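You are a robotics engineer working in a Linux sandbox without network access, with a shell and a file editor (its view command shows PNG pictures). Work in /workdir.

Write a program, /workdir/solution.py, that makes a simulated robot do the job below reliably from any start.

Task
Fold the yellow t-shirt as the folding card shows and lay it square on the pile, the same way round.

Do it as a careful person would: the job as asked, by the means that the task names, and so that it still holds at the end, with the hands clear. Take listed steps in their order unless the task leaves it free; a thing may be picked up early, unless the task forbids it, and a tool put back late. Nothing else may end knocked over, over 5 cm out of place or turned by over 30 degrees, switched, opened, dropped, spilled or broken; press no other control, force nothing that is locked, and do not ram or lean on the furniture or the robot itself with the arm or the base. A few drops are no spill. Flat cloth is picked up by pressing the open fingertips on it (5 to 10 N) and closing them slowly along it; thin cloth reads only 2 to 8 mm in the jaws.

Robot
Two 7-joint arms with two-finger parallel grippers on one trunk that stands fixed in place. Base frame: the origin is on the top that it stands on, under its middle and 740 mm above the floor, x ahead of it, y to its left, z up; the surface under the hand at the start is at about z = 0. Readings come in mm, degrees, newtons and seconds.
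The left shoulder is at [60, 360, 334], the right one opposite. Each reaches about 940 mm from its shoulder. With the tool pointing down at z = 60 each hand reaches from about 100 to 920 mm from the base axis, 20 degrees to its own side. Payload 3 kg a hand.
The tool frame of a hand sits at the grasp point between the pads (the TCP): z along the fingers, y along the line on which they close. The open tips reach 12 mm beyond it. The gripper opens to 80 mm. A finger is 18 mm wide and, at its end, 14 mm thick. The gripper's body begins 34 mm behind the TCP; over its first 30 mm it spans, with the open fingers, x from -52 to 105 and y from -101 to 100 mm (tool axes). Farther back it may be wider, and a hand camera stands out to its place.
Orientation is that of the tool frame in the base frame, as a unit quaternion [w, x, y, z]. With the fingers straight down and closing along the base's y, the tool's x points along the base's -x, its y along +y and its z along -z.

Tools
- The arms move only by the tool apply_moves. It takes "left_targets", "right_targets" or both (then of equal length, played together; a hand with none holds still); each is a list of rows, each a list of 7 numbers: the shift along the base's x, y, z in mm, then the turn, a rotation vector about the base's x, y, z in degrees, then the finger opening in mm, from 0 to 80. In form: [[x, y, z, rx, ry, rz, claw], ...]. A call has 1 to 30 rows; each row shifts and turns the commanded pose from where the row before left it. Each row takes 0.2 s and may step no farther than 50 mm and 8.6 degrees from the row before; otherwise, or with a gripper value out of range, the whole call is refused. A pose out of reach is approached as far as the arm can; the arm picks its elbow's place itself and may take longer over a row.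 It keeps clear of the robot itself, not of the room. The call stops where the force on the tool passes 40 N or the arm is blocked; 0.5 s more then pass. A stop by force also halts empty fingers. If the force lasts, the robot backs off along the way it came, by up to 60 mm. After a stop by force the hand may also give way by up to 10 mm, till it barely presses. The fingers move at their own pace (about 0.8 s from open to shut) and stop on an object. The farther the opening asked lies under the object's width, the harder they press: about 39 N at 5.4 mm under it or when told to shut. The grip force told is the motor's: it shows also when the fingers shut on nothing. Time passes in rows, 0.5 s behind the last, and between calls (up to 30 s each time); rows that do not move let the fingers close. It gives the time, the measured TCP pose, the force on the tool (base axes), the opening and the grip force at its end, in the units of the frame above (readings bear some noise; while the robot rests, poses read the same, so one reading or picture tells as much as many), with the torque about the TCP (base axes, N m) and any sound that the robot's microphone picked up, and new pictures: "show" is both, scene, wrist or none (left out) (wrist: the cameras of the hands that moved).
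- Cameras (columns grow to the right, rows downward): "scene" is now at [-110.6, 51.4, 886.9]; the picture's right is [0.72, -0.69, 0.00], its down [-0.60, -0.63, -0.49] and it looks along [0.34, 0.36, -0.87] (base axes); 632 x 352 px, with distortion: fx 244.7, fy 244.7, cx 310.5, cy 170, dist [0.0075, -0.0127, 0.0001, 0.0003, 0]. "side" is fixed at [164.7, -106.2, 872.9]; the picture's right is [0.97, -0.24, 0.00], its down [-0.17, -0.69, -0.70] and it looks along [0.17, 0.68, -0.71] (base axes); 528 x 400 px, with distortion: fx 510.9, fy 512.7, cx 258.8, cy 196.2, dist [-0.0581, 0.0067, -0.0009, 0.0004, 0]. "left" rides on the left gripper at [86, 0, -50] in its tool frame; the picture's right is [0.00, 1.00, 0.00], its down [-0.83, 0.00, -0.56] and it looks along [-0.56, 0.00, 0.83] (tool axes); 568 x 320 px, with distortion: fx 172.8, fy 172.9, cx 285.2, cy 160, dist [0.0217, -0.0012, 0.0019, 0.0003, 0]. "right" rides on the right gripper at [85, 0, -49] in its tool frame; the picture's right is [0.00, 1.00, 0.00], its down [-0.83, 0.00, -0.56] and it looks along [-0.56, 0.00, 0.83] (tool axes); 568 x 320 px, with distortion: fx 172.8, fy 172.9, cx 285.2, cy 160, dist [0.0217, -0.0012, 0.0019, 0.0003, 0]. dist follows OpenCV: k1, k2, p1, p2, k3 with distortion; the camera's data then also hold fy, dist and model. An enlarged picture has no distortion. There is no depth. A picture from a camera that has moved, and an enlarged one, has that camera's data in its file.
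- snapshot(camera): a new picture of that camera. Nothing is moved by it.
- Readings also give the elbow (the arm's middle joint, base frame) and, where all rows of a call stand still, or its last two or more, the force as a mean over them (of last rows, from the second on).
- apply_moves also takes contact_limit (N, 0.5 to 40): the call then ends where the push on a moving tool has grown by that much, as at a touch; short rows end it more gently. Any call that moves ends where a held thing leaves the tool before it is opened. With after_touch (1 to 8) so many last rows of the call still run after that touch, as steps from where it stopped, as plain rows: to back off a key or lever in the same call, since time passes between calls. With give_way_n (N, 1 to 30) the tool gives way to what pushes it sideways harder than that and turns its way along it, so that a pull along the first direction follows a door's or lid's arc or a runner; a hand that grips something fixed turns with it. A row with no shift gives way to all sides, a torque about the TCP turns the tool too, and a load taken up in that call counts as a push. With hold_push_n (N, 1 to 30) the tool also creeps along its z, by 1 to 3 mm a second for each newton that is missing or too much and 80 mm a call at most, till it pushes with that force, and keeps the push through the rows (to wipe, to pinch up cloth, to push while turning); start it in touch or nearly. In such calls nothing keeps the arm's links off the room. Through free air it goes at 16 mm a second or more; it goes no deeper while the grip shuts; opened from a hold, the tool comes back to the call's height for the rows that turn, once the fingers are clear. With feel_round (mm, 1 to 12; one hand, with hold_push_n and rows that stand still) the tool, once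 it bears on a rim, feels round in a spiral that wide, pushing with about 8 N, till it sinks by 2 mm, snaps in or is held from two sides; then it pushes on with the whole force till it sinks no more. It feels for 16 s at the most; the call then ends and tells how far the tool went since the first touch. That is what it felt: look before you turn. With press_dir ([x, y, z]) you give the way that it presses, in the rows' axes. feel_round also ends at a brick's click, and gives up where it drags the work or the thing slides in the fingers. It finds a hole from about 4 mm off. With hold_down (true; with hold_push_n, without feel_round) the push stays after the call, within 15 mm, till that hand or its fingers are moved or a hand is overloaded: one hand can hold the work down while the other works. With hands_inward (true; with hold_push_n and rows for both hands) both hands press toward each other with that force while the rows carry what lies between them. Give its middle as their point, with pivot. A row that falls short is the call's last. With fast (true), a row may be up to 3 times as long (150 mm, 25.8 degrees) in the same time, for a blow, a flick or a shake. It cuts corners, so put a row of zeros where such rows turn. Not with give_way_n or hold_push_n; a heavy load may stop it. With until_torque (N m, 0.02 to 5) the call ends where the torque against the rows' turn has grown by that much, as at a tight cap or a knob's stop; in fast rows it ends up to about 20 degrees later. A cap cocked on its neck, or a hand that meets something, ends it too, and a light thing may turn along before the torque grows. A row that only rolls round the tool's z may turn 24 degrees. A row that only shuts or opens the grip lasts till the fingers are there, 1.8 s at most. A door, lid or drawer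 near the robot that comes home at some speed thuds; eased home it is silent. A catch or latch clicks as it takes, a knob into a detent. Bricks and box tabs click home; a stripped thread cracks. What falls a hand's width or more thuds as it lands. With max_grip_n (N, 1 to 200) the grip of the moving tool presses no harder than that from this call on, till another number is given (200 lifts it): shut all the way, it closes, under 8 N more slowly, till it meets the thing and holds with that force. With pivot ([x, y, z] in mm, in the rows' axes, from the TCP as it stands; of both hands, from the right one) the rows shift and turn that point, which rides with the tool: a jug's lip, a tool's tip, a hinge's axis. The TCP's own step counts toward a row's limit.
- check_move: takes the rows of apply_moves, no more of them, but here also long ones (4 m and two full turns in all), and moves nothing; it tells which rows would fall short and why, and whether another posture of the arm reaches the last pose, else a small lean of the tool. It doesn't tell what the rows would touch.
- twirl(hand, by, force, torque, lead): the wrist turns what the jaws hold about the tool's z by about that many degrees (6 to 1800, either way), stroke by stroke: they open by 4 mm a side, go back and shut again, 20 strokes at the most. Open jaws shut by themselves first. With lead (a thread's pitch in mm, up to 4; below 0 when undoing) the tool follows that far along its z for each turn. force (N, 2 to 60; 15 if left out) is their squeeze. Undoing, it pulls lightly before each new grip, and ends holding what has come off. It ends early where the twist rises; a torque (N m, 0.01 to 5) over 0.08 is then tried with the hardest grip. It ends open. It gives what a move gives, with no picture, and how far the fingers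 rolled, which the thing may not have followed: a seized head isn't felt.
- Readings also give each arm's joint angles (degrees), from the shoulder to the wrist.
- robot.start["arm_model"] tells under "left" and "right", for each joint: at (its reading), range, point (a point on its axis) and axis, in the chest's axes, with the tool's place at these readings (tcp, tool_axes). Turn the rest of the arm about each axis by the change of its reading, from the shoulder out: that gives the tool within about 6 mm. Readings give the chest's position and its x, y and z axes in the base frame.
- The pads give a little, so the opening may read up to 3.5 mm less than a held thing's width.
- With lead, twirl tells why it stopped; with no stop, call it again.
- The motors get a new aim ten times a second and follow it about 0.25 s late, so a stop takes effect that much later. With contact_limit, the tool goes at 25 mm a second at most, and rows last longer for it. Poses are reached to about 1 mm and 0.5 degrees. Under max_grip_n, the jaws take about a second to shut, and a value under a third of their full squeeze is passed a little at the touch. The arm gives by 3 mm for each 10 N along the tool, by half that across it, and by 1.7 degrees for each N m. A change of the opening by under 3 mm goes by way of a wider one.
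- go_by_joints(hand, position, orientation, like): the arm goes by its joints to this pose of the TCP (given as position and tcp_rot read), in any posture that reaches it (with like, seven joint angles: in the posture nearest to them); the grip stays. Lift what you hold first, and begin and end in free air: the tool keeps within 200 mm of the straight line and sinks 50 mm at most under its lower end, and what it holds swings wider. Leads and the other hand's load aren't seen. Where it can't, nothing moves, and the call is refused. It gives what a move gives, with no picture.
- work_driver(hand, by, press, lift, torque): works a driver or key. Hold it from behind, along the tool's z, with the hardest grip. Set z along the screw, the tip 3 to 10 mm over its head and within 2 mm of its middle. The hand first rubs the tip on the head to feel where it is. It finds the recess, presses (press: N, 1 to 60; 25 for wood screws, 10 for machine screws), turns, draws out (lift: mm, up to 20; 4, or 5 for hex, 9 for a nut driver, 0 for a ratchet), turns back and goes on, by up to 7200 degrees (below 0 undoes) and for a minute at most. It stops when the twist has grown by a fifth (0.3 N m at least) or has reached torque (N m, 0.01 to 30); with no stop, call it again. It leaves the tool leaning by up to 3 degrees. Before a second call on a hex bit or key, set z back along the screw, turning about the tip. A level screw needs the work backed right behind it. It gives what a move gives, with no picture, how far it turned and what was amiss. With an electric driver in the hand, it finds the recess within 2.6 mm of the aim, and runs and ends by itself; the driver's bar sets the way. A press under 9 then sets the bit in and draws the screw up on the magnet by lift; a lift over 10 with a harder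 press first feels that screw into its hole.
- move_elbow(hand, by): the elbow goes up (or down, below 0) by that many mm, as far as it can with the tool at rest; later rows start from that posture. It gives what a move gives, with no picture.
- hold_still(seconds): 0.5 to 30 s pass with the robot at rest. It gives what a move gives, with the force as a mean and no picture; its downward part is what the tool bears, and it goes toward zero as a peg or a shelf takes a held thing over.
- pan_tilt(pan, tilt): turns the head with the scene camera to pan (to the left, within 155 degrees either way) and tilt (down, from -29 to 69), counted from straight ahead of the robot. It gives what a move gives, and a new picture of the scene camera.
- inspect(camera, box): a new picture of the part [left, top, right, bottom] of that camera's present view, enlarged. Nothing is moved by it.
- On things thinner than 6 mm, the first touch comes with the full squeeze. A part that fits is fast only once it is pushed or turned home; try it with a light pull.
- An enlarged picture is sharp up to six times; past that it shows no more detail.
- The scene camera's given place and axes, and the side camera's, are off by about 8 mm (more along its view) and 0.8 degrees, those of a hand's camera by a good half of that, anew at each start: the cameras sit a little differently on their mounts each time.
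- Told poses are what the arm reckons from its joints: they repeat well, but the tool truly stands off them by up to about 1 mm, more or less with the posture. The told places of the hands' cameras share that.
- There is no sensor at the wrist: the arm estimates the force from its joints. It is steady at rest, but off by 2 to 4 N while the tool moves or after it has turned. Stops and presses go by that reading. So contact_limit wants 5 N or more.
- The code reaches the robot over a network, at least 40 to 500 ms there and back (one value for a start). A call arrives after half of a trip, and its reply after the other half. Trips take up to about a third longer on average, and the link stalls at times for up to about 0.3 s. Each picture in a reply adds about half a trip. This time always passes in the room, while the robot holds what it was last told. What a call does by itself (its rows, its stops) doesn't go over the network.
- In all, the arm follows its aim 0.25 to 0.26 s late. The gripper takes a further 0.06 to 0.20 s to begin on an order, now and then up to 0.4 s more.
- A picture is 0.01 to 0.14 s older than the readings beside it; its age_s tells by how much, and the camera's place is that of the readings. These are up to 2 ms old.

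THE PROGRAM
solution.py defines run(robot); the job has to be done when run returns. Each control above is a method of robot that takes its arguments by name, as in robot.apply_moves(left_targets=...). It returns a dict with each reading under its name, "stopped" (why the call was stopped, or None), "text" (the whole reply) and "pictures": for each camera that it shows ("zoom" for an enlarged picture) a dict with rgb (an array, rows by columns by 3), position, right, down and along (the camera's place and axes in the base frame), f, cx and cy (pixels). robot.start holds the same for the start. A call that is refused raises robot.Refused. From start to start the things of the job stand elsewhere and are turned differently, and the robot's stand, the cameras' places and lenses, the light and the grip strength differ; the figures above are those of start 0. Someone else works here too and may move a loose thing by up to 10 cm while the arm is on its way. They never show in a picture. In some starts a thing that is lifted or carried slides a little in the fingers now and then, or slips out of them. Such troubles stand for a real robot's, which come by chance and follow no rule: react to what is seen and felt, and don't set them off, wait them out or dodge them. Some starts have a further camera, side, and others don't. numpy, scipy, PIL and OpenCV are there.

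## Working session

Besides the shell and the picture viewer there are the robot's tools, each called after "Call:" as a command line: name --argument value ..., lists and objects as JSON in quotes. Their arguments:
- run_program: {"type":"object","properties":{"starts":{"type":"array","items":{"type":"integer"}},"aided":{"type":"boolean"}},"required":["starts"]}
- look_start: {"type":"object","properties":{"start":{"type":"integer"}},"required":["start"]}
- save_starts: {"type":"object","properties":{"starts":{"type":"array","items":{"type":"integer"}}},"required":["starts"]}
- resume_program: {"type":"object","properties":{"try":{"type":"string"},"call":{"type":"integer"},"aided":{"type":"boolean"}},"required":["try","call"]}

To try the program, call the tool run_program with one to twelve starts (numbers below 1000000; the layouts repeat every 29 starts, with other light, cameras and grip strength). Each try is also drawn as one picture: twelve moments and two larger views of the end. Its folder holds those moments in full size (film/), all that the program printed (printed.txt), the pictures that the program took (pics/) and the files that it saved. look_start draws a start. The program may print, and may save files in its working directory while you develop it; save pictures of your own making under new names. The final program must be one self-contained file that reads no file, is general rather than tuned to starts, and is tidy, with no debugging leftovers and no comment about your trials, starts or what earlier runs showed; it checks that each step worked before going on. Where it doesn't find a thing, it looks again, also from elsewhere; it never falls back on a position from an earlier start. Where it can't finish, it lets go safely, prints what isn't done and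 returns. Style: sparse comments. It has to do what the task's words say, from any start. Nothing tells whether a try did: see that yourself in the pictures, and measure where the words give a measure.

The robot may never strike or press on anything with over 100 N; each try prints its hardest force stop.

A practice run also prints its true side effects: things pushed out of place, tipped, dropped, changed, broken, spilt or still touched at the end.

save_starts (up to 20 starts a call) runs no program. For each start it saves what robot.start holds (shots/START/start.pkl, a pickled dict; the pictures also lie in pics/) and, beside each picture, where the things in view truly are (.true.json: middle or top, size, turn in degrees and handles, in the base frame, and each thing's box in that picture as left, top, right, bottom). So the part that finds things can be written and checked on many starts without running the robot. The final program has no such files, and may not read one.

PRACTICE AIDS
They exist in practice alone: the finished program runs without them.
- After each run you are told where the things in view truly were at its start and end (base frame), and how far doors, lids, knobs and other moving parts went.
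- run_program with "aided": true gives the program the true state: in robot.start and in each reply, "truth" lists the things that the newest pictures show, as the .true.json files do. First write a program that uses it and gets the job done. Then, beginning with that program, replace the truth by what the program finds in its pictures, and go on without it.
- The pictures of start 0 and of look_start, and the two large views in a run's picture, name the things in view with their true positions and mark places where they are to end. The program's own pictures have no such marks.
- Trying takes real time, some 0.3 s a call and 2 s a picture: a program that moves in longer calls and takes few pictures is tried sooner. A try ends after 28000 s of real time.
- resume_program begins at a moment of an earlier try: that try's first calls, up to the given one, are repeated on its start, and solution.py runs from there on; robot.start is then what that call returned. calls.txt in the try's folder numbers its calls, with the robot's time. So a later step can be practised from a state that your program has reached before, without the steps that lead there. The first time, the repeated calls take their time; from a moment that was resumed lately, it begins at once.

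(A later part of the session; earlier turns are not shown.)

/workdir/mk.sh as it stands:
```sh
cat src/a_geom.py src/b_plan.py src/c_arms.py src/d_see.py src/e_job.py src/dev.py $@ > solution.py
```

```bash
cd /workdir && cat src/e_job.py src/dev.py; cat mock.py; cat l2.sh
```

```text
# ---------------------------------------------------------------- the job

class Job:
    def __init__(self, robot):
        self.robot, self.arms = robot, Arms(robot)
        self.cloth = self.pile = self.size = self.room = None

    def find(self, colour, z, area, guess):
        """Looks down at the guess, then further afield, and once more from right above what it finds."""
        for place in [guess] + [np.array([400.0, y]) for y in (0, 300, 550, -200) if y < self.arms.widest + 200]:
            for _ in range(3):
                found = patch(self.arms.look(place), colour, z)
                if found.area < area / 4:
                    break
                if np.linalg.norm(found.middle - place) < 60 and found.area > area:
                    return found
                place = found.middle
        raise Trouble('the shirt is not to be seen' if colour is yellow else 'the pile is not to be seen')

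    def see_shirt(self, guess, z):
        self.cloth = self.find(yellow, z, 15e3, guess)
        return self.cloth

    def see_pile(self, guess):
        self.pile, self.size = pile_frame(self.find(red, 35, 25e3, guess))
        self.arms.widest = max(405, self.pile.origin[1] + 60)
        note('pile', self.pile.origin, self.pile.angle, self.size)  # dbg

    def survey(self):
        def glimpse(colour, z, otherwise):
            best = max((patch(p, colour, z, 4) for p in self.robot.start['pictures'].values()), key=lambda p: p.area)
            return best.middle if best.area > 8e3 else otherwise
        self.arms.rise(HANDS, 370)
        self.room = self.see_shirt(glimpse(yellow, 2, np.array([430.0, 100])), 3).middle
        self.see_pile(glimpse(red, 35, self.room + [-130, 350]))

    def take(self, pinches, legs, push=9):
        for p in sorted(pinches, key=lambda p: p.hand):
            self.arms.travel(p.hand, approach(pinches) + legs)
        self.arms.pinch(pinches, push)

    def let_go(self, hands, gap, way):
        self.arms.grip(hands, gap)
        self.arms.shift(hands, way, 25)

    def flip(self):
        shirt = spread_frame(self.cloth)
        (_, length), (_, span) = self.cloth.bounds(shirt)
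        lane = flipping_lane(shirt)
        up = 18 if abs(lane.angle) < 45 else 25
        side, = self.cloth.rim(shirt, [up + 10])[1]
        top, = self.cloth.rim(shirt, [.79 * span], across=False)[1]
        note('spread', shirt.origin, shirt.angle, length, span, side, top, self.cloth.area)  # dbg
        near, far = HANDS[::shirt.side]
        hem = Pinch(near, shirt.at(up, side), shirt.v, -180 * SIDE[near])
        sleeve = Pinch(far, shirt.at(top, .79 * span), unit(shirt.u + .85 * shirt.v), 0)
        legs = flip_legs(shirt, lane, hem, sleeve)
        self.take([hem, sleeve], legs)
        self.arms.move(legs[:4], 35)
        self.arms.move(legs[4:], 25)
        self.let_go(HANDS, 50, [*(5 * lane.v), 70])
        self.arms.rise(HANDS, away=(30, 0))
        self.see_shirt(lane.at(225, 0), 4)
        return lane

    def fold_side(self, lane):
        cloth = self.cloth
        frame = cloth.aligned(lane, .09, .82, (1, 0))
        start, end = cloth.bounds(frame)[0]
        frame = frame.moved(start, np.median(cloth.rim(frame, start + np.arange(40, 380, 20))[0]))
        u, v = frame.local(cloth.points)
        side, = cloth.rim(frame, [25])[1]
        tip = np.percentile(v[u > 270], 99.8)
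        note('half', frame.origin, frame.angle, end - start, cloth.rim(frame, [25, 120, 220])[1], u[(u > 270) & (v > tip - 10)].mean(), tip, 'collar', np.mean(np.percentile(v[u > u.max() - 14], [0, 100])))  # dbg
        near, far = HANDS[::frame.side]
        pinches = [Pinch(near, frame.at(np.percentile(u[np.abs(v - side + 20) < 20], .3) + 18, side), frame.v, frame.angle + 180, 32),
                   Pinch(far, frame.at(u[(u > 270) & (v > tip - 10)].mean(), tip), frame.v, frame.angle, 36)]
        creases = self.size[1] + np.array(TUNE.get('crease', [0, 8]))
        goals = [p.spot - 2 * (frame.local(p.spot)[1] - crease) * frame.v for p, crease in zip(pinches, creases)]
        legs = fold_legs(pinches, goals, (45, 55), (30, 40))
        self.take(pinches, legs)
        self.arms.move(legs, 25)
        self.let_go(HANDS, 70, [*(-20 * frame.v), 50])
        self.arms.rise(HANDS, away=(30, 0))
        self.see_shirt(frame.at(225, 90), 10)
        return frame.angle

    def slide(self, start, goal, lag=.025):
        """Turns and shifts the folded shirt on the table, with the open fingertips pressed on its middle."""
        by = nearest(goal.angle - start.angle, 0, 360) * (1 + lag)
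        azimuth = bearing((start.origin + goal.origin) / 2 - SHOULDER[LEFT][:2])
        yaw = nearest(start.angle, azimuth - 45 - by / 2, 90)
        count = int(max(abs(by) / 7.5, np.linalg.norm(goal.origin - start.origin) / 12, 4))
        legs = [{LEFT: eased(LEFT, start.origin, z, yaw)} for z in (200, 70, 24)]
        legs += [{LEFT: eased(LEFT, start.origin + (goal.origin - start.origin) * s, 24, yaw + by * s)} for s in (.33, .67, 1)]
        self.arms.travel(LEFT, legs)
        self.arms.gap[LEFT] = 80
        self.arms.move(legs[1:3])
        self.arms.grip([LEFT], 80, 4, hold_push_n=9)
        row = [*(goal.origin - start.origin) / count, 0, 0, 0, by / count, 80]
        self.arms.play({LEFT: [row] * count}, hold_push_n=9)
        self.arms.shift([LEFT], [0, 0, 50])

    def halve(self, angle):
        strip, size = box_frame(self.cloth, angle)
        note('strip', strip.origin, strip.angle, size, np.diff(self.cloth.rim(strip, [-200, -100, 0, 100, 170]), axis=0))  # dbg
        strip = strip.moved(-size[0] / 2, 0)
        if abs(strip.angle) < 35 and not TUNE.get('one'):
            aside = size[1] / 2 - 18
            tops = self.cloth.rim(strip, [aside, -aside], across=False)[1]
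            pinches = [Pinch(h, strip.at(top, aside * SIDE[h]), strip.u, strip.angle - 90 * SIDE[h], 36, 8) for h, top in zip(HANDS, tops)]
        else:
            top, = self.cloth.rim(strip, [0], across=False)[1]
            pinches = [Pinch(LEFT, strip.at(top, 0), strip.u, strip.angle - 90, TUNE.get('one', 50), 8)]
        hands, legs = [p.hand for p in pinches], halving_legs(strip, pinches, *TUNE.get('halve', ()))
        self.take(pinches, legs)
        self.arms.move(legs, 22)
        self.let_go(hands, 70, [*(-20 * strip.u), 50])
        self.arms.rise(hands, away=60 * strip.u)
        self.see_shirt(strip.at(235, 0), 18)
        return strip.angle + 180

    def stack(self, angle):
        bundle, size = box_frame(self.cloth, angle)
        note('bundle', bundle.origin, bundle.angle, size, np.diff(self.cloth.bounds(bundle)).T)  # dbg
        self.see_pile(self.pile.origin)
        pile, way = self.pile, pulling_way(self.pile)
        ready = Frame(pile.origin - way * (2 * rim_along(pile, self.size, way) + 35), pile.angle)
        for _ in range(3):
            if abs(nearest(bundle.angle - ready.angle, 0, 360)) < 5 and np.linalg.norm(bundle.origin - ready.origin) < 30:
                break
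            self.slide(bundle, ready)
            bundle, size = box_frame(self.see_shirt(ready.origin, 18), ready.angle)
            note('ready', ready.local(bundle.origin), bundle.angle - ready.angle, size, np.diff(self.cloth.bounds(bundle)).T, 'alpha', bearing(way) - pile.angle)  # dbg
        pinch = leading_pinch(bundle, size, bearing(way) - pile.angle)
        legs = drawing_legs(bundle, pile, self.size, pinch)
        self.take([pinch], legs, 13)
        self.arms.move(legs, 18)
        self.let_go([LEFT], 80, [0, 0, 40])
        self.arms.rise([LEFT], away=(100, -60))
        placed, size = box_frame(self.see_shirt(pile.origin, 58), pile.angle)
        note('placed', pile.local(placed.origin), placed.angle - pile.angle, size, self.cloth.bounds(pile))  # dbg


def run(robot):
    job = Job(robot)
    try:
        job.survey()
        job.stack(job.halve(job.fold_side(job.flip())))
    except Trouble as trouble:
        print('Not done:', trouble)
        note('TROUBLE', trouble)  # dbg
TUNE = {}
def _fmt(x):
    if isinstance(x, np.ndarray): x = x.tolist()
    if isinstance(x, (list, tuple)): return '[' + ' '.join(map(_fmt, x)) + ']'
    if isinstance(x, (float, np.floating)): return f'{x:.1f}' if abs(x) < 20 else f'{x:.0f}'
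    return str(x)
def note(*a):
    with open('log.txt', 'a') as f: print(*map(_fmt, a), file=f)
import pickle
exec(open('off.py').read())
for f in 'b_plan c_arms d_see e_job dev'.split(): exec(open(f'src/{f}.py').read())
note = lambda *a: None
def poly(f, P):
    P = np.array([f.at(*p) for p in P]); m = np.zeros((600, 1100), np.uint8)
    cv2.fillPoly(m, [np.round(np.stack([P[:, 1] + 600, P[:, 0]], 1) / 1.5).astype(np.int32)], 1); i, j = np.nonzero(m)
    return Patch(np.stack([i * 1.5, j * 1.5 - 600], 1), 1.5)
HALF = [(0, 166), (266, 166), (258, 204), (346, 252), (411, 140), (440, 66), (452, 55), (435, 0)]
FOLD = [(-110, -91), (-110, 91), (85, 91), (110, 55), (95, 0), (110, -55), (85, -91)]
class Mock:
    class Refused(Exception): pass
    def __init__(s, n):
        s.W = layout(n); s.start = pickle.load(open(f'shots/{n}/start.pkl', 'rb')); s.q = {h: np.array(s.start[h + '_joint angles']) for h in HANDS}
        s.M = {}; s.stage = 'survey'; s.lean = {}
    def check(s, hands, kind):
        Sp = {h: spheres(h, s.q[h]) for h in HANDS}; M = {'arms': (dist(*Sp.values()) - 22, 0)}
        for h in hands:
            M.update(single(s.W, h, [s.q[h]], 0))
        for k, (v, _) in M.items():
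            if v < s.M.setdefault(s.stage, {}).get(k + kind, 1e9): s.M[s.stage][k + kind] = v
    def reply(s):
        r = dict(stopped=None, text='')
        for h in HANDS:
            p, R, _, _ = chain(h, s.q[h]); r.update({h + '_position': p.tolist(), h + '_tcp_rot': np.roll(Rotation.from_matrix(R).as_quat(), 1), h + '_finger_gap': 4, h + '_joint angles': s.q[h]})
        return r
    def apply_moves(s, **k):
        T = {h: k[h + '_targets'] for h in HANDS if h + '_targets' in k}; G = {h: chain(h, s.q[h])[:2] for h in T}
        for i in range(len(next(iter(T.values())))):
            for h in T:
                r = np.array(T[h][i]); assert np.linalg.norm(r[:3]) <= 50 and np.linalg.norm(r[3:6]) <= 8.6 and 0 <= r[6] <= 80, r
                G[h] = G[h][0] + r[:3], turn(r[3:6]) @ G[h][1]; s.q[h] = follow(h, s.q[h], G[h], 3)
                e = np.linalg.norm(chain(h, s.q[h])[0] - G[h][0])
                if e > 4: s.M.setdefault(s.stage, {})[h[0] + 'reach'] = -e
                if G[h][0][2] < 25: s.lean[s.stage + h[0]] = max(s.lean.get(s.stage + h[0], 0), round(np.degrees(np.arccos(min(1, -G[h][1][2, 2])))))
            s.check(T, '')
        return s.reply()
    def go_by_joints(s, hand, position, orientation, like):
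        q0 = s.q[hand]
        for t in np.linspace(0, 1, 12): s.q[hand] = q0 + (np.array(like) - q0) * t; s.check([hand], 'J')
        e = np.linalg.norm(chain(hand, s.q[hand])[0] - position)
        if e > 3: s.M[s.stage][hand[0] + 'ik'] = -e
        return s.reply()
    def inspect(s, **k): return dict(pictures=dict(zoom=None))
class Dry(Job):
    def find(s, colour, z, area, guess):
        s.arms.look(guess); W = s.robot.W
        return poly(W['pile'], FOLD) if colour is red else s.truth
    def survey(s):
        s.truth = poly(s.robot.W['shirt'], HALF + [(u, -v) for u, v in HALF[::-1]]); super().survey()
    def flip(s):
        s.robot.stage = 'flip'; s.f = f = flipping_lane(spread_frame(s.cloth)); s.f = f = f.moved(0, -135, 6 * f.side)
        s.truth = poly(f, [(0, 0), (0, 268), (266, 259), (258, 296), (335, 339), (411, 232), (452, 147), (435, 92), (452, 37), (430, 0)]); return super().flip()
    def fold_side(s, lane):
        s.robot.stage = 'side'; s.shape = [(-225, -92), (-225, 92), (200, 92), (227, 55), (210, 0), (227, -55), (200, -92)]; s.f = s.f.moved(225, 92)
        s.truth = poly(s.f, s.shape); return super().fold_side(lane)
    def slide(s, a, b, **k):
        st = s.robot.stage; s.robot.stage += 'S'; super().slide(a, b, **k); s.robot.stage = st; s.f = b; s.truth = poly(b, s.shape)
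        P = s.truth.points[::20]; m = room(s.robot.W, np.c_[P, np.zeros((len(P), 2))])
        for k, v in m.items(): s.robot.M[st + 'S']['cloth' + k] = v
    def take(s, pinches, legs, *a):
        super().take(pinches, legs, *a)
        if s.robot.stage == 'halve': s.shape = FOLD; s.truth = poly(s.f.moved(5, 0, 180), FOLD)
        if s.robot.stage == 'stack': s.truth = poly(s.robot.W['pile'], FOLD); s.alpha = bearing(pulling_way(s.pile)) - s.pile.angle
    def halve(s, a): s.robot.stage = 'halve'; return super().halve(a)
    def stack(s, a): s.robot.stage = 'stack'; return super().stack(a)
if __name__ == '__main__':
    for n in map(int, sys.argv[1:]):
        r = Mock(n); j = Dry(r); j.survey(); j.stack(j.halve(j.fold_side(j.flip())))
        print(n, r.W['o'], 'a', round(j.alpha), {k: v for k, v in r.lean.items() if v > 5}, ' | '.join(st + ' ' + ' '.join(f'{k}={v:.0f}' for k, v in M.items() if v < 14) for st, M in r.M.items() if min(M.values()) < 14))
for d in $(ls -d runs/$1_start* | sort -V); do echo "== ${d#*start} $(grep -v "${2:-flipped\|strip\|shut}" $d/log.txt | cut -c1-${3:-130} | tr '\n' '|' | tr -s ' ')"; grep -i -A3 'traceback' $d/printed.txt | tail -3; done
```

```bash
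cd /workdir && sh mk.sh && python -c "import solution"
```

```text
(no output)
```

Call:
run_program --starts '[3,26,2,8,12,25,14,19,21,9,0,7]'

```text
start 3: the program ran to its end; ended at 141 s after 64 calls; force stops 0; side effects: none; picture: runs/027_start3/film.png
truly, at the start (base frame, mm): yellow t-shirt middle [436.0, -100.0, 2.0], its own corners (two of the hem, then the upper outer ends) [[193.0, 50.0, 2.0], [217.0, -282.0, 2.0], [568.0, -343.0, 3.0], [533.0, 160.0, 3.0]], the middle of its top edge [639.0, -85.0, 2.0], 100% lying open; folding card middle [657.0, 332.0, 107.0], turned -94.0 degrees; small wire guard middle [350.0, -510.0, 77.0], turned -90.0 degrees; spinner nut middle [350.0, -510.0, 61.0], turned -90.0 degrees; black thumb nut middle [264.0, -424.0, 70.0], turned -90.0 degrees; cracked propeller middle [350.0, -510.0, 40.0], turned -70.0 degrees; exhaust fan middle [350.0, -510.0, 37.0], turned -90.0 degrees; black thumb nut middle [436.0, -596.0, 70.0], turned -90.0 degrees; leaflet middle [689.0, -600.0, 133.0], turned -90.0 degrees; folded red t-shirt middle [273.0, 223.0, 31.0], turned -96.0 degrees
truly, at the end (base frame, mm): yellow t-shirt middle [248.0, 220.0, 56.0], its own corners (two of the hem, then the upper outer ends) [[355.0, 236.0, 48.0], [340.0, 179.0, 51.0], [253.0, 221.0, 55.0], [228.0, 188.0, 67.0]], the middle of its top edge [356.0, 207.0, 48.0], 25% lying open; small wire guard middle [350.0, -510.0, 77.0], turned -90.0 degrees; spinner nut middle [350.0, -510.0, 61.0], turned -90.0 degrees; black thumb nut middle [264.0, -424.0, 70.0], turned -90.0 degrees; black thumb nut middle [436.0, -596.0, 70.0], turned -90.0 degrees; folded red t-shirt middle [273.0, 230.0, 31.0], turned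 -95.0 degrees; cracked propeller middle [350.0, -510.0, 40.0], turned -70.0 degrees; exhaust fan middle [350.0, -510.0, 37.0], turned -90.0 degrees; folded blue t-shirt middle [283.0, 221.0, 10.0], turned -98.0 degrees

start 26: the program ran to its end; ended at 145 s after 62 calls; force stops 0; side effects: none; picture: runs/027_start26/film.png
truly, at the start (base frame, mm): yellow t-shirt middle [436.0, -99.0, 2.0], its own corners (two of the hem, then the upper outer ends) [[193.0, 50.0, 2.0], [217.0, -282.0, 2.0], [568.0, -343.0, 3.0], [533.0, 160.0, 3.0]], the middle of its top edge [639.0, -85.0, 2.0], 100% lying open; black thumb nut middle [436.0, -596.0, 70.0], turned -90.0 degrees; small wire guard middle [350.0, -510.0, 77.0], turned -90.0 degrees; spinner nut middle [350.0, -510.0, 61.0], turned -90.0 degrees; leaflet middle [689.0, -600.0, 133.0], turned -90.0 degrees; folding card middle [638.0, 337.0, 107.0], turned -95.0 degrees; cracked propeller middle [350.0, -510.0, 40.0], turned -70.0 degrees; exhaust fan middle [350.0, -510.0, 37.0], turned -90.0 degrees; black thumb nut middle [264.0, -424.0, 70.0], turned -90.0 degrees; scrap tray middle [472.0, -750.0, 13.0], turned -90.0 degrees
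truly, at the end (base frame, mm): yellow t-shirt middle [258.0, 233.0, 54.0], its own corners (two of the hem, then the upper outer ends) [[367.0, 239.0, 49.0], [340.0, 168.0, 56.0], [227.0, 153.0, 52.0], [246.0, 217.0, 47.0]], the middle of its top edge [361.0, 210.0, 50.0], 26% lying open; folded red t-shirt middle [285.0, 250.0, 31.0], turned -101.0 degrees; folded blue t-shirt middle [294.0, 237.0, 10.0], turned -103.0 degrees; folding card middle [638.0, 337.0, 107.0], turned -95.0 degrees; small wire guard middle [350.0, -510.0, 77.0], turned -90.0 degrees; spinner nut middle [350.0, -510.0, 61.0], turned -90.0 degrees; black thumb nut middle [264.0, -424.0, 70.0], turned -90.0 degrees; black thumb nut middle [436.0, -596.0, 70.0], turned -90.0 degrees; cracked propeller middle [350.0, -510.0, 40.0], turned -70.0 degrees; exhaust fan middle [350.0, -510.0, 37.0], turned -90.0 degrees
Not done: stopped in row 4 (left hand): the arm was blocked (forearm on something outside); the commanded pose is now the measured one

start 2: the program ran to its end; ended at 151 s after 64 calls; force stops 0; side effects: none; picture: runs/027_start2/film.png
truly, at the start (base frame, mm): yellow t-shirt middle [436.0, 1.0, 2.0], its own corners (two of the hem, then the upper outer ends) [[193.0, 150.0, 2.0], [217.0, -182.0, 2.0], [568.0, -243.0, 3.0], [533.0, 260.0, 3.0]], the middle of its top edge [639.0, 15.0, 2.0], 100% lying open; folding card middle [676.0, 372.0, 107.0], turned -86.0 degrees; folded red t-shirt middle [343.0, 393.0, 31.0], turned -120.0 degrees; folded blue t-shirt middle [352.0, 395.0, 10.0], turned -123.0 degrees; leaflet middle [689.0, -500.0, 133.0], turned -90.0 degrees; small wire guard middle [350.0, -410.0, 77.0], turned -90.0 degrees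; black thumb nut middle [436.0, -496.0, 70.0], turned -90.0 degrees; spinner nut middle [350.0, -410.0, 61.0], turned -90.0 degrees; cracked propeller middle [350.0, -410.0, 40.0], turned -70.0 degrees; exhaust fan middle [350.0, -410.0, 37.0], turned -90.0 degrees; black thumb nut middle [264.0, -324.0, 70.0], turned -90.0 degrees
truly, at the end (base frame, mm): yellow t-shirt middle [319.0, 384.0, 54.0], its own corners (two of the hem, then the upper outer ends) [[398.0, 333.0, 50.0], [370.0, 286.0, 49.0], [311.0, 402.0, 63.0], [357.0, 404.0, 55.0]], the middle of its top edge [406.0, 332.0, 55.0], 26% lying open; small wire guard middle [350.0, -410.0, 77.0], turned -90.0 degrees; black thumb nut middle [436.0, -496.0, 70.0], turned -90.0 degrees; spinner nut middle [350.0, -410.0, 61.0], turned -90.0 degrees; cracked propeller middle [350.0, -410.0, 40.0], turned -70.0 degrees; exhaust fan middle [350.0, -410.0, 37.0], turned -90.0 degrees; black thumb nut middle [264.0, -324.0, 70.0], turned -90.0 degrees; folded red t-shirt middle [343.0, 393.0, 31.0], turned -120.0 degrees; folded blue t-shirt middle [352.0, 395.0, 10.0], turned -123.0 degrees; leaflet middle [689.0, -500.0, 133.0], turned -90.0 degrees; folding card middle [676.0, 372.0, 107.0], turned -86.0 degrees

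start 8: the program ran to its end; ended at 26 s after 11 calls; force stops 1, the hardest at 40 N; side effects: child tee is still touched; picture: runs/027_start8/film.png
truly, at the start (base frame, mm): yellow t-shirt middle [436.0, 0.0, 2.0], its own corners (two of the hem, then the upper outer ends) [[193.0, 150.0, 2.0], [217.0, -182.0, 2.0], [568.0, -243.0, 3.0], [533.0, 260.0, 3.0]], the middle of its top edge [639.0, 15.0, 2.0], 100% lying open; small wire guard middle [350.0, -410.0, 77.0], turned -90.0 degrees; spinner nut middle [350.0, -410.0, 61.0], turned -90.0 degrees; black thumb nut middle [264.0, -324.0, 70.0], turned -90.0 degrees; cracked propeller middle [350.0, -410.0, 40.0], turned -70.0 degrees; exhaust fan middle [350.0, -410.0, 37.0], turned -90.0 degrees; black thumb nut middle [436.0, -496.0, 70.0], turned -90.0 degrees; folded red t-shirt middle [422.0, 392.0, 31.0], turned -78.0 degrees; folded blue t-shirt middle [432.0, 404.0, 10.0], turned -81.0 degrees; folding card middle [684.0, 407.0, 107.0], turned -92.0 degrees; leaflet middle [689.0, -500.0, 133.0], turned -90.0 degrees
truly, at the end (base frame, mm): yellow t-shirt middle [436.0, 1.0, 3.0], its own corners (two of the hem, then the upper outer ends) [[195.0, 150.0, 2.0], [216.0, -150.0, 2.0], [567.0, -220.0, 3.0], [534.0, 259.0, 2.0]], the middle of its top edge [637.0, 11.0, 2.0], 100% lying open; exhaust fan middle [350.0, -410.0, 37.0], turned -90.0 degrees; cracked propeller middle [350.0, -410.0, 40.0], turned -70.0 degrees; small wire guard middle [350.0, -410.0, 77.0], turned -90.0 degrees; black thumb nut middle [436.0, -496.0, 70.0], turned -90.0 degrees; leaflet middle [689.0, -500.0, 133.0], turned -90.0 degrees
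Not done: stopped in row 5 (right hand): the force on the tool passed its limit at 40 N (the readings are from after the stop); the commanded pose is now the measured one

start 12: the program ran to its end; ended at 138 s after 64 calls; force stops 0; side effects: none; picture: runs/027_start12/film.png
truly, at the start (base frame, mm): yellow t-shirt middle [436.0, 0.0, 2.0], its own corners (two of the hem, then the upper outer ends) [[193.0, 150.0, 2.0], [217.0, -182.0, 2.0], [568.0, -243.0, 3.0], [533.0, 260.0, 3.0]], the middle of its top edge [639.0, 15.0, 2.0], 100% lying open; folding card middle [642.0, 457.0, 107.0], turned -88.0 degrees; leaflet middle [689.0, -500.0, 133.0], turned -90.0 degrees; small wire guard middle [350.0, -410.0, 77.0], turned -90.0 degrees; folded red t-shirt middle [342.0, 416.0, 31.0], turned -102.0 degrees; black thumb nut middle [436.0, -496.0, 70.0], turned -90.0 degrees; spinner nut middle [350.0, -410.0, 61.0], turned -90.0 degrees; folded blue t-shirt middle [351.0, 415.0, 10.0], turned -105.0 degrees; cracked propeller middle [350.0, -410.0, 40.0], turned -70.0 degrees; exhaust fan middle [350.0, -410.0, 37.0], turned -90.0 degrees; black thumb nut middle [264.0, -324.0, 70.0], turned -90.0 degrees
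truly, at the end (base frame, mm): yellow t-shirt middle [318.0, 402.0, 54.0], its own corners (two of the hem, then the upper outer ends) [[425.0, 388.0, 51.0], [421.0, 345.0, 49.0], [308.0, 428.0, 55.0], [308.0, 405.0, 46.0]], the middle of its top edge [406.0, 384.0, 56.0], 26% lying open; small wire guard middle [350.0, -410.0, 77.0], turned -90.0 degrees; black thumb nut middle [436.0, -496.0, 70.0], turned -90.0 degrees; spinner nut middle [350.0, -410.0, 61.0], turned -90.0 degrees; cracked propeller middle [350.0, -410.0, 40.0], turned -70.0 degrees; exhaust fan middle [350.0, -410.0, 37.0], turned -90.0 degrees; black thumb nut middle [264.0, -324.0, 70.0], turned -90.0 degrees; folded red t-shirt middle [338.0, 428.0, 31.0], turned -102.0 degrees; folded blue t-shirt middle [351.0, 415.0, 10.0], turned -105.0 degrees; folding card middle [642.0, 457.0, 107.0], turned -88.0 degrees; leaflet middle [689.0, -500.0, 133.0], turned -90.0 degrees

start 25: the program ran to its end; ended at 156 s after 68 calls; force stops 0; side effects: none; picture: runs/027_start25/film.png
truly, at the start (base frame, mm): yellow t-shirt middle [436.0, 100.0, 2.0], its own corners (two of the hem, then the upper outer ends) [[193.0, 250.0, 2.0], [217.0, -82.0, 2.0], [568.0, -143.0, 3.0], [533.0, 360.0, 3.0]], the middle of its top edge [639.0, 115.0, 2.0], 100% lying open; folding card middle [586.0, 550.0, 107.0], turned -91.0 degrees; folded red t-shirt middle [298.0, 484.0, 31.0], turned -116.0 degrees; folded blue t-shirt middle [307.0, 488.0, 10.0], turned -119.0 degrees; small wire guard middle [350.0, -310.0, 77.0], turned -90.0 degrees; spinner nut middle [350.0, -310.0, 61.0], turned -90.0 degrees; black thumb nut middle [264.0, -224.0, 70.0], turned -90.0 degrees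; cracked propeller middle [350.0, -310.0, 40.0], turned -70.0 degrees; leaflet middle [689.0, -400.0, 133.0], turned -90.0 degrees; black thumb nut middle [436.0, -396.0, 70.0], turned -90.0 degrees; exhaust fan middle [350.0, -310.0, 37.0], turned -90.0 degrees
truly, at the end (base frame, mm): yellow t-shirt middle [274.0, 473.0, 53.0], its own corners (two of the hem, then the upper outer ends) [[388.0, 439.0, 52.0], [343.0, 379.0, 49.0], [233.0, 414.0, 50.0], [282.0, 509.0, 50.0]], the middle of its top edge [367.0, 436.0, 53.0], 28% lying open; black thumb nut middle [436.0, -396.0, 70.0], turned -90.0 degrees; small wire guard middle [350.0, -310.0, 77.0], turned -90.0 degrees; spinner nut middle [350.0, -310.0, 61.0], turned -90.0 degrees; folded red t-shirt middle [298.0, 484.0, 31.0], turned -116.0 degrees; cracked propeller middle [350.0, -310.0, 40.0], turned -70.0 degrees; exhaust fan middle [350.0, -310.0, 37.0], turned -90.0 degrees; folded blue t-shirt middle [307.0, 488.0, 10.0], turned -119.0 degrees; folding card middle [586.0, 550.0, 107.0], turned -91.0 degrees; black thumb nut middle [264.0, -224.0, 70.0], turned -90.0 degrees; scrap tray middle [472.0, -550.0, 13.0], turned -90.0 degrees; new propeller middle [270.0, -535.0, 13.0], turned -93.0 degrees; leaflet middle [689.0, -400.0, 133.0], turned -90.0 degrees

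start 14: the program ran to its end; ended at 126 s after 56 calls; force stops 1, the hardest at 47 N; side effects: tee pile is still touched; picture: runs/027_start14/film.png
truly, at the start (base frame, mm): yellow t-shirt middle [436.0, 200.0, 2.0], its own corners (two of the hem, then the upper outer ends) [[193.0, 350.0, 2.0], [217.0, 18.0, 2.0], [568.0, -43.0, 3.0], [533.0, 460.0, 3.0]], the middle of its top edge [639.0, 215.0, 2.0], 100% lying open; folded red t-shirt middle [241.0, 547.0, 31.0], turned -85.0 degrees; small wire guard middle [350.0, -210.0, 77.0], turned -90.0 degrees; folding card middle [689.0, 535.0, 107.0], turned -90.0 degrees; spinner nut middle [350.0, -210.0, 61.0], turned -90.0 degrees; folded blue t-shirt middle [253.0, 555.0, 10.0], turned -87.0 degrees; cracked propeller middle [350.0, -210.0, 40.0], turned -70.0 degrees; exhaust fan middle [350.0, -210.0, 37.0], turned -90.0 degrees; black thumb nut middle [436.0, -296.0, 70.0], turned -90.0 degrees
truly, at the end (base frame, mm): yellow t-shirt middle [388.0, 359.0, 13.0], its own corners (two of the hem, then the upper outer ends) [[484.0, 393.0, 10.0], [485.0, 350.0, 7.0], [384.0, 375.0, 5.0], [367.0, 409.0, 9.0]], the middle of its top edge [495.0, 380.0, 8.0], 26% lying open; folded red t-shirt middle [243.0, 547.0, 31.0], turned -84.0 degrees; folded blue t-shirt middle [255.0, 556.0, 10.0], turned -87.0 degrees; folding card middle [689.0, 535.0, 107.0], turned -90.0 degrees; black thumb nut middle [436.0, -296.0, 70.0], turned -90.0 degrees; small wire guard middle [350.0, -210.0, 77.0], turned -90.0 degrees; scrap tray middle [472.0, -450.0, 13.0], turned -90.0 degrees; spinner nut middle [350.0, -210.0, 61.0], turned -90.0 degrees; new propeller middle [270.0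, -435.0, 13.0], turned -93.0 degrees; cracked propeller middle [350.0, -210.0, 40.0], turned -70.0 degrees; exhaust fan middle [350.0, -210.0, 37.0], turned -90.0 degrees; leaflet middle [689.0, -300.0, 133.0], turned -90.0 degrees
Not done: stopped in row 5 (left hand): the force on the tool passed its limit at 47 N (the readings are from after the stop); the commanded pose is now the measured one

start 19: the program ran to its end; ended at 157 s after 68 calls; force stops 0; side effects: none; picture: runs/027_start19/film.png
truly, at the start (base frame, mm): yellow t-shirt middle [436.0, 201.0, 2.0], its own corners (two of the hem, then the upper outer ends) [[193.0, 350.0, 2.0], [217.0, 18.0, 2.0], [568.0, -43.0, 3.0], [533.0, 460.0, 3.0]], the middle of its top edge [638.0, 215.0, 2.0], 100% lying open; folded red t-shirt middle [214.0, 555.0, 31.0], turned -90.0 degrees; folded blue t-shirt middle [224.0, 557.0, 10.0], turned -93.0 degrees; folding card middle [652.0, 621.0, 107.0], turned -87.0 degrees; leaflet middle [689.0, -300.0, 133.0], turned -90.0 degrees; small wire guard middle [350.0, -210.0, 77.0], turned -90.0 degrees; black thumb nut middle [436.0, -296.0, 70.0], turned -90.0 degrees; cracked propeller middle [350.0, -210.0, 40.0], turned -70.0 degrees; exhaust fan middle [350.0, -210.0, 37.0], turned -90.0 degrees; black thumb nut middle [264.0, -124.0, 70.0], turned -90.0 degrees
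truly, at the end (base frame, mm): yellow t-shirt middle [193.0, 533.0, 48.0], its own corners (two of the hem, then the upper outer ends) [[284.0, 551.0, 51.0], [295.0, 477.0, 41.0], [181.0, 520.0, 47.0], [170.0, 611.0, 51.0]], the middle of its top edge [295.0, 542.0, 57.0], 26% lying open; black thumb nut middle [436.0, -296.0, 70.0], turned -90.0 degrees; folded red t-shirt middle [191.0, 581.0, 31.0], turned -95.0 degrees; small wire guard middle [350.0, -210.0, 77.0], turned -90.0 degrees; folded blue t-shirt middle [221.0, 559.0, 10.0], turned -93.0 degrees; scrap tray middle [472.0, -450.0, 13.0], turned -90.0 degrees; spinner nut middle [350.0, -210.0, 61.0], turned -90.0 degrees; new propeller middle [270.0, -435.0, 13.0], turned -93.0 degrees; cracked propeller middle [350.0, -210.0, 40.0], turned -70.0 degrees; exhaust fan middle [350.0, -210.0, 37.0], turned -90.0 degrees; leaflet middle [689.0, -300.0, 133.0], turned -90.0 degrees

start 21: the program ran to its end; ended at 34 s after 13 calls; force stops 0; side effects: child tee is still touched; picture: runs/027_start21/film.png
truly, at the start (base frame, mm): yellow t-shirt middle [436.0, 300.0, 2.0], its own corners (two of the hem, then the upper outer ends) [[193.0, 450.0, 2.0], [217.0, 118.0, 2.0], [568.0, 57.0, 3.0], [533.0, 560.0, 3.0]], the middle of its top edge [639.0, 315.0, 2.0], 100% lying open; small wire guard middle [350.0, -110.0, 77.0], turned -90.0 degrees; spinner nut middle [350.0, -110.0, 61.0], turned -90.0 degrees; black thumb nut middle [264.0, -24.0, 70.0], turned -90.0 degrees; folded red t-shirt middle [260.0, 601.0, 31.0], turned -119.0 degrees; black thumb nut middle [436.0, -196.0, 70.0], turned -90.0 degrees; cracked propeller middle [350.0, -110.0, 40.0], turned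 -70.0 degrees; exhaust fan middle [350.0, -110.0, 37.0], turned -90.0 degrees; folded blue t-shirt middle [268.0, 604.0, 10.0], turned -122.0 degrees; folding card middle [649.0, 738.0, 107.0], turned -94.0 degrees; leaflet middle [689.0, -200.0, 133.0], turned -90.0 degrees
truly, at the end (base frame, mm): yellow t-shirt middle [483.0, 263.0, 36.0], its own corners (two of the hem, then the upper outer ends) [[259.0, 123.0, 2.0], [253.0, 346.0, 90.0], [621.0, 322.0, 98.0], [587.0, 44.0, 3.0]], the middle of its top edge [682.0, 290.0, 13.0], 75% lying open; folded red t-shirt middle [260.0, 601.0, 31.0], turned -119.0 degrees; folded blue t-shirt middle [268.0, 604.0, 10.0], turned -122.0 degrees; black thumb nut middle [264.0, -24.0, 70.0], turned -90.0 degrees; folding card middle [649.0, 738.0, 107.0], turned -94.0 degrees
Not done: a pose is out of reach

start 9: the program ran to its end; ended at 158 s after 66 calls; force stops 0; side effects: none; picture: runs/027_start9/film.png
truly, at the start (base frame, mm): yellow t-shirt middle [436.0, 300.0, 2.0], its own corners (two of the hem, then the upper outer ends) [[193.0, 450.0, 2.0], [217.0, 118.0, 2.0], [568.0, 57.0, 3.0], [533.0, 560.0, 3.0]], the middle of its top edge [639.0, 315.0, 2.0], 100% lying open; folded red t-shirt middle [209.0, 610.0, 31.0], turned -78.0 degrees; folded blue t-shirt middle [220.0, 623.0, 10.0], turned -81.0 degrees; folding card middle [665.0, 731.0, 107.0], turned -99.0 degrees; small wire guard middle [350.0, -110.0, 77.0], turned -90.0 degrees; leaflet middle [689.0, -200.0, 133.0], turned -90.0 degrees; black thumb nut middle [436.0, -196.0, 70.0], turned -90.0 degrees; cracked propeller middle [350.0, -110.0, 40.0], turned -70.0 degrees; exhaust fan middle [350.0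, -110.0, 37.0], turned -90.0 degrees
truly, at the end (base frame, mm): yellow t-shirt middle [202.0, 600.0, 54.0], its own corners (two of the hem, then the upper outer ends) [[286.0, 645.0, 51.0], [314.0, 585.0, 47.0], [196.0, 614.0, 51.0], [165.0, 648.0, 50.0]], the middle of its top edge [300.0, 633.0, 55.0], 26% lying open; folded red t-shirt middle [208.0, 611.0, 31.0], turned -78.0 degrees; folded blue t-shirt middle [219.0, 623.0, 10.0], turned -81.0 degrees; black thumb nut middle [436.0, -196.0, 70.0], turned -90.0 degrees; scrap tray middle [472.0, -350.0, 13.0], turned -90.0 degrees; new propeller middle [270.0, -335.0, 13.0], turned -93.0 degrees

start 0: the program ran to its end; ended at 148 s after 62 calls; force stops 0; side effects: none; picture: runs/027_start0/film.png
truly, at the start (base frame, mm): yellow t-shirt middle [436.0, 451.0, 2.0], its own corners (two of the hem, then the upper outer ends) [[193.0, 600.0, 2.0], [217.0, 268.0, 2.0], [568.0, 207.0, 3.0], [533.0, 710.0, 3.0]], the middle of its top edge [638.0, 465.0, 2.0], 100% lying open; leaflet middle [689.0, -50.0, 133.0], turned -90.0 degrees; black thumb nut middle [436.0, -46.0, 70.0], turned -90.0 degrees; small wire guard middle [350.0, 40.0, 77.0], turned -90.0 degrees; spinner nut middle [350.0, 40.0, 61.0], turned -90.0 degrees; cracked propeller middle [350.0, 40.0, 40.0], turned -70.0 degrees; exhaust fan middle [350.0, 40.0, 37.0], turned -90.0 degrees; black thumb nut middle [264.0, 126.0, 70.0], turned -90.0 degrees; scrap tray middle [472.0, -200.0, 13.0], turned -90.0 degrees
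truly, at the end (base frame, mm): yellow t-shirt middle [281.0, 736.0, 39.0], its own corners (two of the hem, then the upper outer ends) [[411.0, 766.0, 12.0], [424.0, 717.0, 10.0], [255.0, 571.0, 6.0], [234.0, 762.0, 67.0]], the middle of its top edge [341.0, 772.0, 59.0], 34% lying open; folded red t-shirt middle [256.0, 800.0, 31.0], turned -86.0 degrees; folded blue t-shirt middle [285.0, 793.0, 10.0], turned -85.0 degrees; worm shaft middle [390.0, -640.0, 19.0], turned -90.0 degrees; shaft rest middle [390.0, -640.0, 11.0], turned -90.0 degrees

start 7: the program ran to its end; ended at 152 s after 62 calls; force stops 0; side effects: none; picture: runs/027_start7/film.png
truly, at the start (base frame, mm): yellow t-shirt middle [402.0, 426.0, 2.0], its own corners (two of the hem, then the upper outer ends) [[161.0, 578.0, 2.0], [181.0, 246.0, 2.0], [532.0, 181.0, 3.0], [501.0, 684.0, 3.0]], the middle of its top edge [604.0, 438.0, 2.0], 100% lying open; leaflet middle [639.0, -50.0, 133.0], turned -90.0 degrees; black thumb nut middle [386.0, -46.0, 70.0], turned -90.0 degrees; small wire guard middle [300.0, 40.0, 77.0], turned -90.0 degrees; spinner nut middle [300.0, 40.0, 61.0], turned -90.0 degrees; cracked propeller middle [300.0, 40.0, 40.0], turned -70.0 degrees; exhaust fan middle [300.0, 40.0, 37.0], turned -90.0 degrees; scrap tray middle [422.0, -200.0, 13.0], turned -90.0 degrees; black thumb nut middle [214.0, 126.0, 70.0], turned -90.0 degrees
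truly, at the end (base frame, mm): yellow t-shirt middle [270.0, 814.0, 54.0], its own corners (two of the hem, then the upper outer ends) [[322.0, 911.0, 52.0], [367.0, 859.0, 52.0], [327.0, 760.0, 48.0], [223.0, 803.0, 49.0]], the middle of its top edge [358.0, 883.0, 49.0], 26% lying open; folded red t-shirt middle [265.0, 852.0, 31.0], turned -58.0 degrees; folded blue t-shirt middle [277.0, 846.0, 10.0], turned -59.0 degrees; worm shaft middle [340.0, -640.0, 19.0], turned -90.0 degrees; folding card middle [630.0, 899.0, 107.0], turned -90.0 degrees
```

```bash
cd /workdir && for d in $(ls -d runs/027_start* | sort -V); do echo "== ${d#*start}"; cut -c1-260 $d/log.txt | tr '\n' '|' | tr -s ' '; echo; done; cat vv.py vz.py dv.py
```

```text
== 0
pile [278 785] 7.8 [213 176]|spread [209 437] 3.8 442 248 165 385 162396| shut [14.4 14.5] [3.5 2.9]|half [299 239] 84 426 [267 268 266] 302 336 collar 76| shut [14.5 15.9] [3.1 3.7]|strip [415 441] 84 [426 188] [[177 187 190 191 183]]| shut [14.8] [3.3]|bundle [416 441] 269 [265 191] [[265 235]]|pile [278 785] 7.8 [213 176]|ready [10.0 -5.6] 0.1 [267 193] [[267 237]] alpha 123| shut [22] [6.6]|placed [18.5 -39] 9.5 [233 213] [[-92 131] [-181 77]]|
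== 2
pile [340 393] -30 [214 176]|spread [200 -19.7] 4.0 443 247 167 387 163130| shut [16.3 14.3] [2.2 3.7]|half [232 108] -1.2 443 [267 265 263] 323 336 collar 95| shut [14.8 14.4] [3.4 3.7]|strip [450 10.5] -1.4 [440 182] [[178 183 185 180 180]]| shut [16.2 16.0] [3.7 2.5]|bundle [422 13.5] 178 [212 187] [[212 188]]|pile [340 393] -30 [214 176]|ready [-3.0 -5.9] -1.3 [212 187] [[212 188]] alpha 140| shut [17.5] [6.8]|placed [-8.3 -18.8] -6.2 [215 183] [[-122 105] [-116 79]]|
== 3
pile [273 224] -4.9 [208 172]|spread [208 -116] 3.8 435 244 163 379 156841| shut [14.7 14.1] [4.1 4.6]|half [246 -241] 4.5 436 [245 244 244] 320 325 collar 81| shut [14.7 14.4] [4.3 4.6]|strip [455 -137] 4.7 [434 171] [[172 171 172 170 170]]| shut [16.7 16.9] [7.8 4.3]|bundle [429 -139] 188 [209 175] [[209 176]]|pile [273 223] -5.1 [209 171]|ready [5.8 -1.1] 2.2 [207 176] [[207 176]] alpha 95| shut [17.4] [7.6]|placed [-12.1 -6.5] -6.8 [210 174] [[-123 92] [-100 89]]|
== 7
pile [275 838] 34 [211 173]|spread [177 413] 3.2 436 245 163 379 157779| shut [13.6 14.3] [3.1 2.8]|half [274 210] 85 430 [259 261 256] 297 327 collar 97| shut [13.7 15.2] [4.1 4.5]|strip [384 414] 84 [426 180] [[167 175 181 181 179]]| shut [15.2] [4.8]|bundle [391 392] 262 [205 179] [[205 192]]|pile [276 838] 34 [211 173]|ready [2.3 -6.9] -0.4 [202 186] [[202 196]] alpha 97| shut [17.6] [7.8]|placed [2.4 -13.3] 9.0 [207 186] [[-100 99] [-124 79]]|
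== 8
pile [410 398] 12.3 [212 174]|spread [195 -8.6] 3.7 439 245 166 382 159876|!! [stopped in row 5 (right hand): the force on the tool passed its limit at 40 N (the readings are from after the stop); the commanded pose is now the measured one] [[221 -139 16.8] [41 13.9 14.1 166 38 14.1 -167]] [[563 -159 14.8] [46 56 0.5 80 -0.8 44 100]]|TROUBLE stopped in row 5 (right hand): the force on the tool passed its limit at 40 N (the readings are from after the stop); the commanded pose is now the measured one|
== 9
pile [206 605] 12.6 [208 171]|spread [207 278] 4.2 431 242 162 376 154503| shut [13.9 14.2] [4.9 3.9]|half [250 342] 1.2 432 [257 254 250] 315 329 collar 91| shut [13.8 14.3] [2.4 4.8]|strip [467 253] 1.0 [426 178] [[177 179 177 176 176]]| shut [15.9 17.1] [4.6 5.2]|bundle [431 253] 183 [207 178] [[207 179]]|pile [206 605] 12.6 [208 171]|ready [-4.2 -11.9] -0.4 [207 178] [[207 179]] alpha 119| shut [21] [9.1]|placed [1.4 -12.8] 2.9 [204 177] [[-100 104] [-103 82]]|
== 12
pile [337 415] -11.4 [210 173]|spread [203 -19.7] 4.2 436 243 164 380 157756| shut [16.5 14.6] [4.5 3.2]|half [231 102] 1.3 431 [251 252 251] 321 333 collar 89| shut [14.6 14.7] [4.2 3.0]|strip [448 18.4] 0.8 [426 174] [[173 173 176 174 174]]| shut [16.4 16.5] [2.5 2.0]|bundle [419 27] 181 [208 175] [[208 180]]|pile [337 415] -11.2 [210 173]|ready [-0.2 -5.6] 0.5 [207 179] [[207 183]] alpha 134| shut [18.7] [7.5]|placed [-5.5 -16.1] -3.1 [214 179] [[-116 104] [-105 77]]|
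== 14
pile [234 546] 5.7 [208 170]|spread [203 185] 3.5 431 241 163 377 154449| shut [14.5 14.4] [6.7 5.3]|half [233 279] -1.0 431 [247 249 250] 321 337 collar 89| shut [14.6 14.5] [4.3 3.8]|strip [447 187] -1.1 [426 175] [[170 175 178 173 174]]| shut [16.2 16.4] [3.2 4.8]|bundle [424 190] 180 [211 175] [[211 177]]|pile [234 547] 5.6 [208 172]|ready [-9.1 -1.7] 0.3 [210 176] [[210 178]] alpha 126|!! [stopped in row 5 (left hand): the force on the tool passed its limit at 47 N (the readings are from after the stop); the commanded pose is now the measured one] [[341 431 55] [-47 4.5 31 170 3.2 12.9 3.4]]|TROUBLE stopped in row 5 (left hand): the force on the tool passed its limit at 47 N (the readings are from after the stop); the commanded pose is now the measured one|
== 19
pile [211 553] 0.5 [217 178]|spread [199 181] 3.7 447 250 168 389 165501| shut [14.2 14.3] [2.3 2.7]|half [235 270] 0.9 442 [275 272 267] 313 334 collar 101| shut [14.3 14.5] [3.0 4.9]|strip [458 179] 1.4 [439 191] [[185 195 197 191 186]]| shut [16.4 17.2] [6.4 0.0]| shut [16.4 17.1] [5.3 3.2]|bundle [424 184] 182 [215 192] [[215 201]]|pile [211 553] 0.5 [217 178]|ready [-2.6 -4.9] -3.4 [218 193] [[218 201]] alpha 132| shut [21] [6.6]|placed [-10.7 -18.1] -4.6 [214 183] [[-118 93] [-109 81]]|
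== 21
pile [261 611] -29 [211 174]|spread [209 293] 3.9 438 245 164 381 159280| shut [14.3 14.3] [7.0 3.8]|!! [left hand out of reach, approached as far as the arm can: row 21 (row 21: the arm would meet the other arm; short by 21.0 mm and 1.0 degrees)] [[274 362 107] [67 64 14.4 50 -16.6 78 -102]] [[612 357 146] [18.2 18.0 -20 126 29 40 28]]|TROUBLE a pose is out of reach|
== 25
pile [297 483] -26 [209 172]|spread [209 81] 3.9 435 244 163 379 156742| shut [14.4 14.6] [2.7 3.9]|half [231 184] 0.4 429 [252 254 251] 313 335 collar 89| shut [14.4 14.7] [2.4 3.3]|strip [446 94] 0.5 [427 181] [[177 183 183 180 177]]| shut [16.4 17.1] [6.9 0.0]| shut [16.3 17.3] [4.2 4.8]|bundle [422 96] 177 [204 184] [[204 187]]|pile [297 483] -25 [209 172]|ready [5.8 -8.5] -1.7 [206 186] [[206 190]] alpha 140| shut [19.0] [8.7]|placed [-2.9 -19.0] -5.8 [215 179] [[-116 109] [-114 77]]|
== 26
pile [278 241] -9.9 [212 175]|spread [201 -116] 4.1 439 245 165 383 159813| shut [14.5 14.8] [4.9 3.0]|half [239 -241] 4.6 436 [260 259 254] 331 333 collar 89| shut [14.6 14.5] [2.3 3.4]|strip [448 -132] 4.8 [434 180] [[175 182 184 180 176]]| shut [16.4 16.6] [4.2 4.6]|bundle [414 -128] 186 [205 184] [[205 185]]|pile [278 240] -9.9 [212 174]|ready [-5.8 -1.2] 0.3 [208 185] [[208 185]] alpha 100| shut [18.7] [8.4]|!! [stopped in row 4 (left hand): the arm was blocked (forearm on something outside); the commanded pose is now the measured one] [[325 273 142] [44 -19.4 -30 168 -13.8 43 17.4]]|TROUBLE stopped in row 4 (left hand): the arm was blocked (forearm on something outside); the commanded pose is now the measured one|
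import sys
from vz import *
# usage: vv.py RUN 'k:cx,cy,half,z;...' cols px
ims=[];lab=[]
for d in runs(sys.argv[1]):
    v=views(d)
    for spec in sys.argv[2].split(';'):
        k,r=spec.split(':'); k=int(k); cx,cy,hf,z=map(float,r.split(','))
        ims.append(top(v[k],cx-hf,cx+hf,cy-hf,cy+hf,res=2*hf/int(sys.argv[4]),z=z,grid=0) if -len(v)<=k<len(v) else np.zeros((9,9,3),np.uint8)); lab.append(d.split('start')[1]+':%d'%k)
sheet(ims,'pics/s.png',int(sys.argv[3]),labels=lab)
import sys
from dv import *
def runs(run):
    return sorted(glob.glob(f'runs/{run}_start*'),key=lambda d:int(d.split('start')[1]))
def views(d):
    out=[]
    for f in sorted(glob.glob(d+'/pics/*zoom.png')):
        p=load(f)
        if p['along'][2]<-0.97 and p['position'][2]>300 and p['f']<1500: out.append(p)
    return out
if __name__=='__main__':
    ims=[];lab=[]
    box=eval(sys.argv[4]) if len(sys.argv)>4 else (170,690,-270,270,2.1)
    for d in runs(sys.argv[1]):
        v=views(d)
        for k in map(int,sys.argv[2].split(',')):
            ims.append(top(v[k],*box[:4],res=box[4],z=8,grid=0) if k<len(v) else np.zeros((9,9,3),np.uint8)); lab.append(d.split('start')[1]+':%d'%k)
    sheet(ims,'pics/s.png',int(sys.argv[3]) if len(sys.argv)>3 else 6,labels=lab)
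import json, glob, numpy as np, cv2
from PIL import Image
def load(f):
    d=json.load(open(f[:-4]+'.json')); d={k:(np.array(v,float) if isinstance(v,list) else v) for k,v in d.items()}
    d['rgb']=np.array(Image.open(f).convert('RGB')); return d
def project(p,P):
    q=np.asarray(P,float)-p['position']
    z=q@p['along']; z=np.where(z>1,z,np.nan); x=q@p['right']/z; y=q@p['down']/z
    if 'dist' in p:
        k1,k2,p1,p2,k3=p['dist']; r2=x*x+y*y; r2=np.where(r2<5,r2,np.nan); s=1+k1*r2+k2*r2**2+k3*r2**3
        x,y=x*s+2*p1*x*y+p2*(r2+2*x*x), y*s+p1*(r2+2*y*y)+2*p2*x*y
    return np.stack([p['cx']+p['f']*x,p['cy']+p.get('fy',p['f'])*y],-1)
def top(p,x0,x1,y0,y1,z=2,res=1.0,grid=50):
    xs=np.arange(x1,x0,-res); ys=np.arange(y1,y0,-res)
    X,Y=np.meshgrid(xs,ys,indexing='ij')
    uv=np.nan_to_num(project(p,np.stack([X,Y,np.full_like(X,z)],-1)),nan=-10).astype(np.float32)
    im=cv2.remap(p['rgb'],uv[...,0],uv[...,1],cv2.INTER_CUBIC)
    if grid:
        for x in range(int(np.ceil(x0/grid))*grid,int(x1),grid):
            for y in range(int(np.ceil(y0/grid))*grid,int(y1),grid):
                cv2.circle(im,(int((y1-y)/res),int((x1-x)/res)),1,(0,255,255),-1)
            if x%100==0: cv2.putText(im,str(x),(0,int((x1-x)/res)+4),0,0.35,(255,255,255))
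        for y in range(int(np.ceil(y0/100))*100,int(y1),100): cv2.putText(im,str(y),(int((y1-y)/res)-10,10),0,0.35,(255,255,255))
    return im
def sheet(ims,out,cols=3,w=None,labels=None):
    if w: ims=[cv2.resize(i,(w,int(i.shape[0]*w/i.shape[1])),interpolation=cv2.INTER_AREA) for i in ims]
    H=max(i.shape[0] for i in ims); W=max(i.shape[1] for i in ims); rows=-(-len(ims)//cols)
    S=np.zeros((H*rows,W*min(cols,len(ims)),3),np.uint8)
    for k,i in enumerate(ims):
        i=np.ascontiguousarray(i).copy()
        if labels: cv2.putText(i,str(labels[k]),(4,i.shape[0]-6),0,0.45,(0,255,0),1)
        S[k//cols*H:k//cols*H+i.shape[0],k%cols*W:k%cols*W+i.shape[1]]=i
    Image.fromarray(S).save(out)
```

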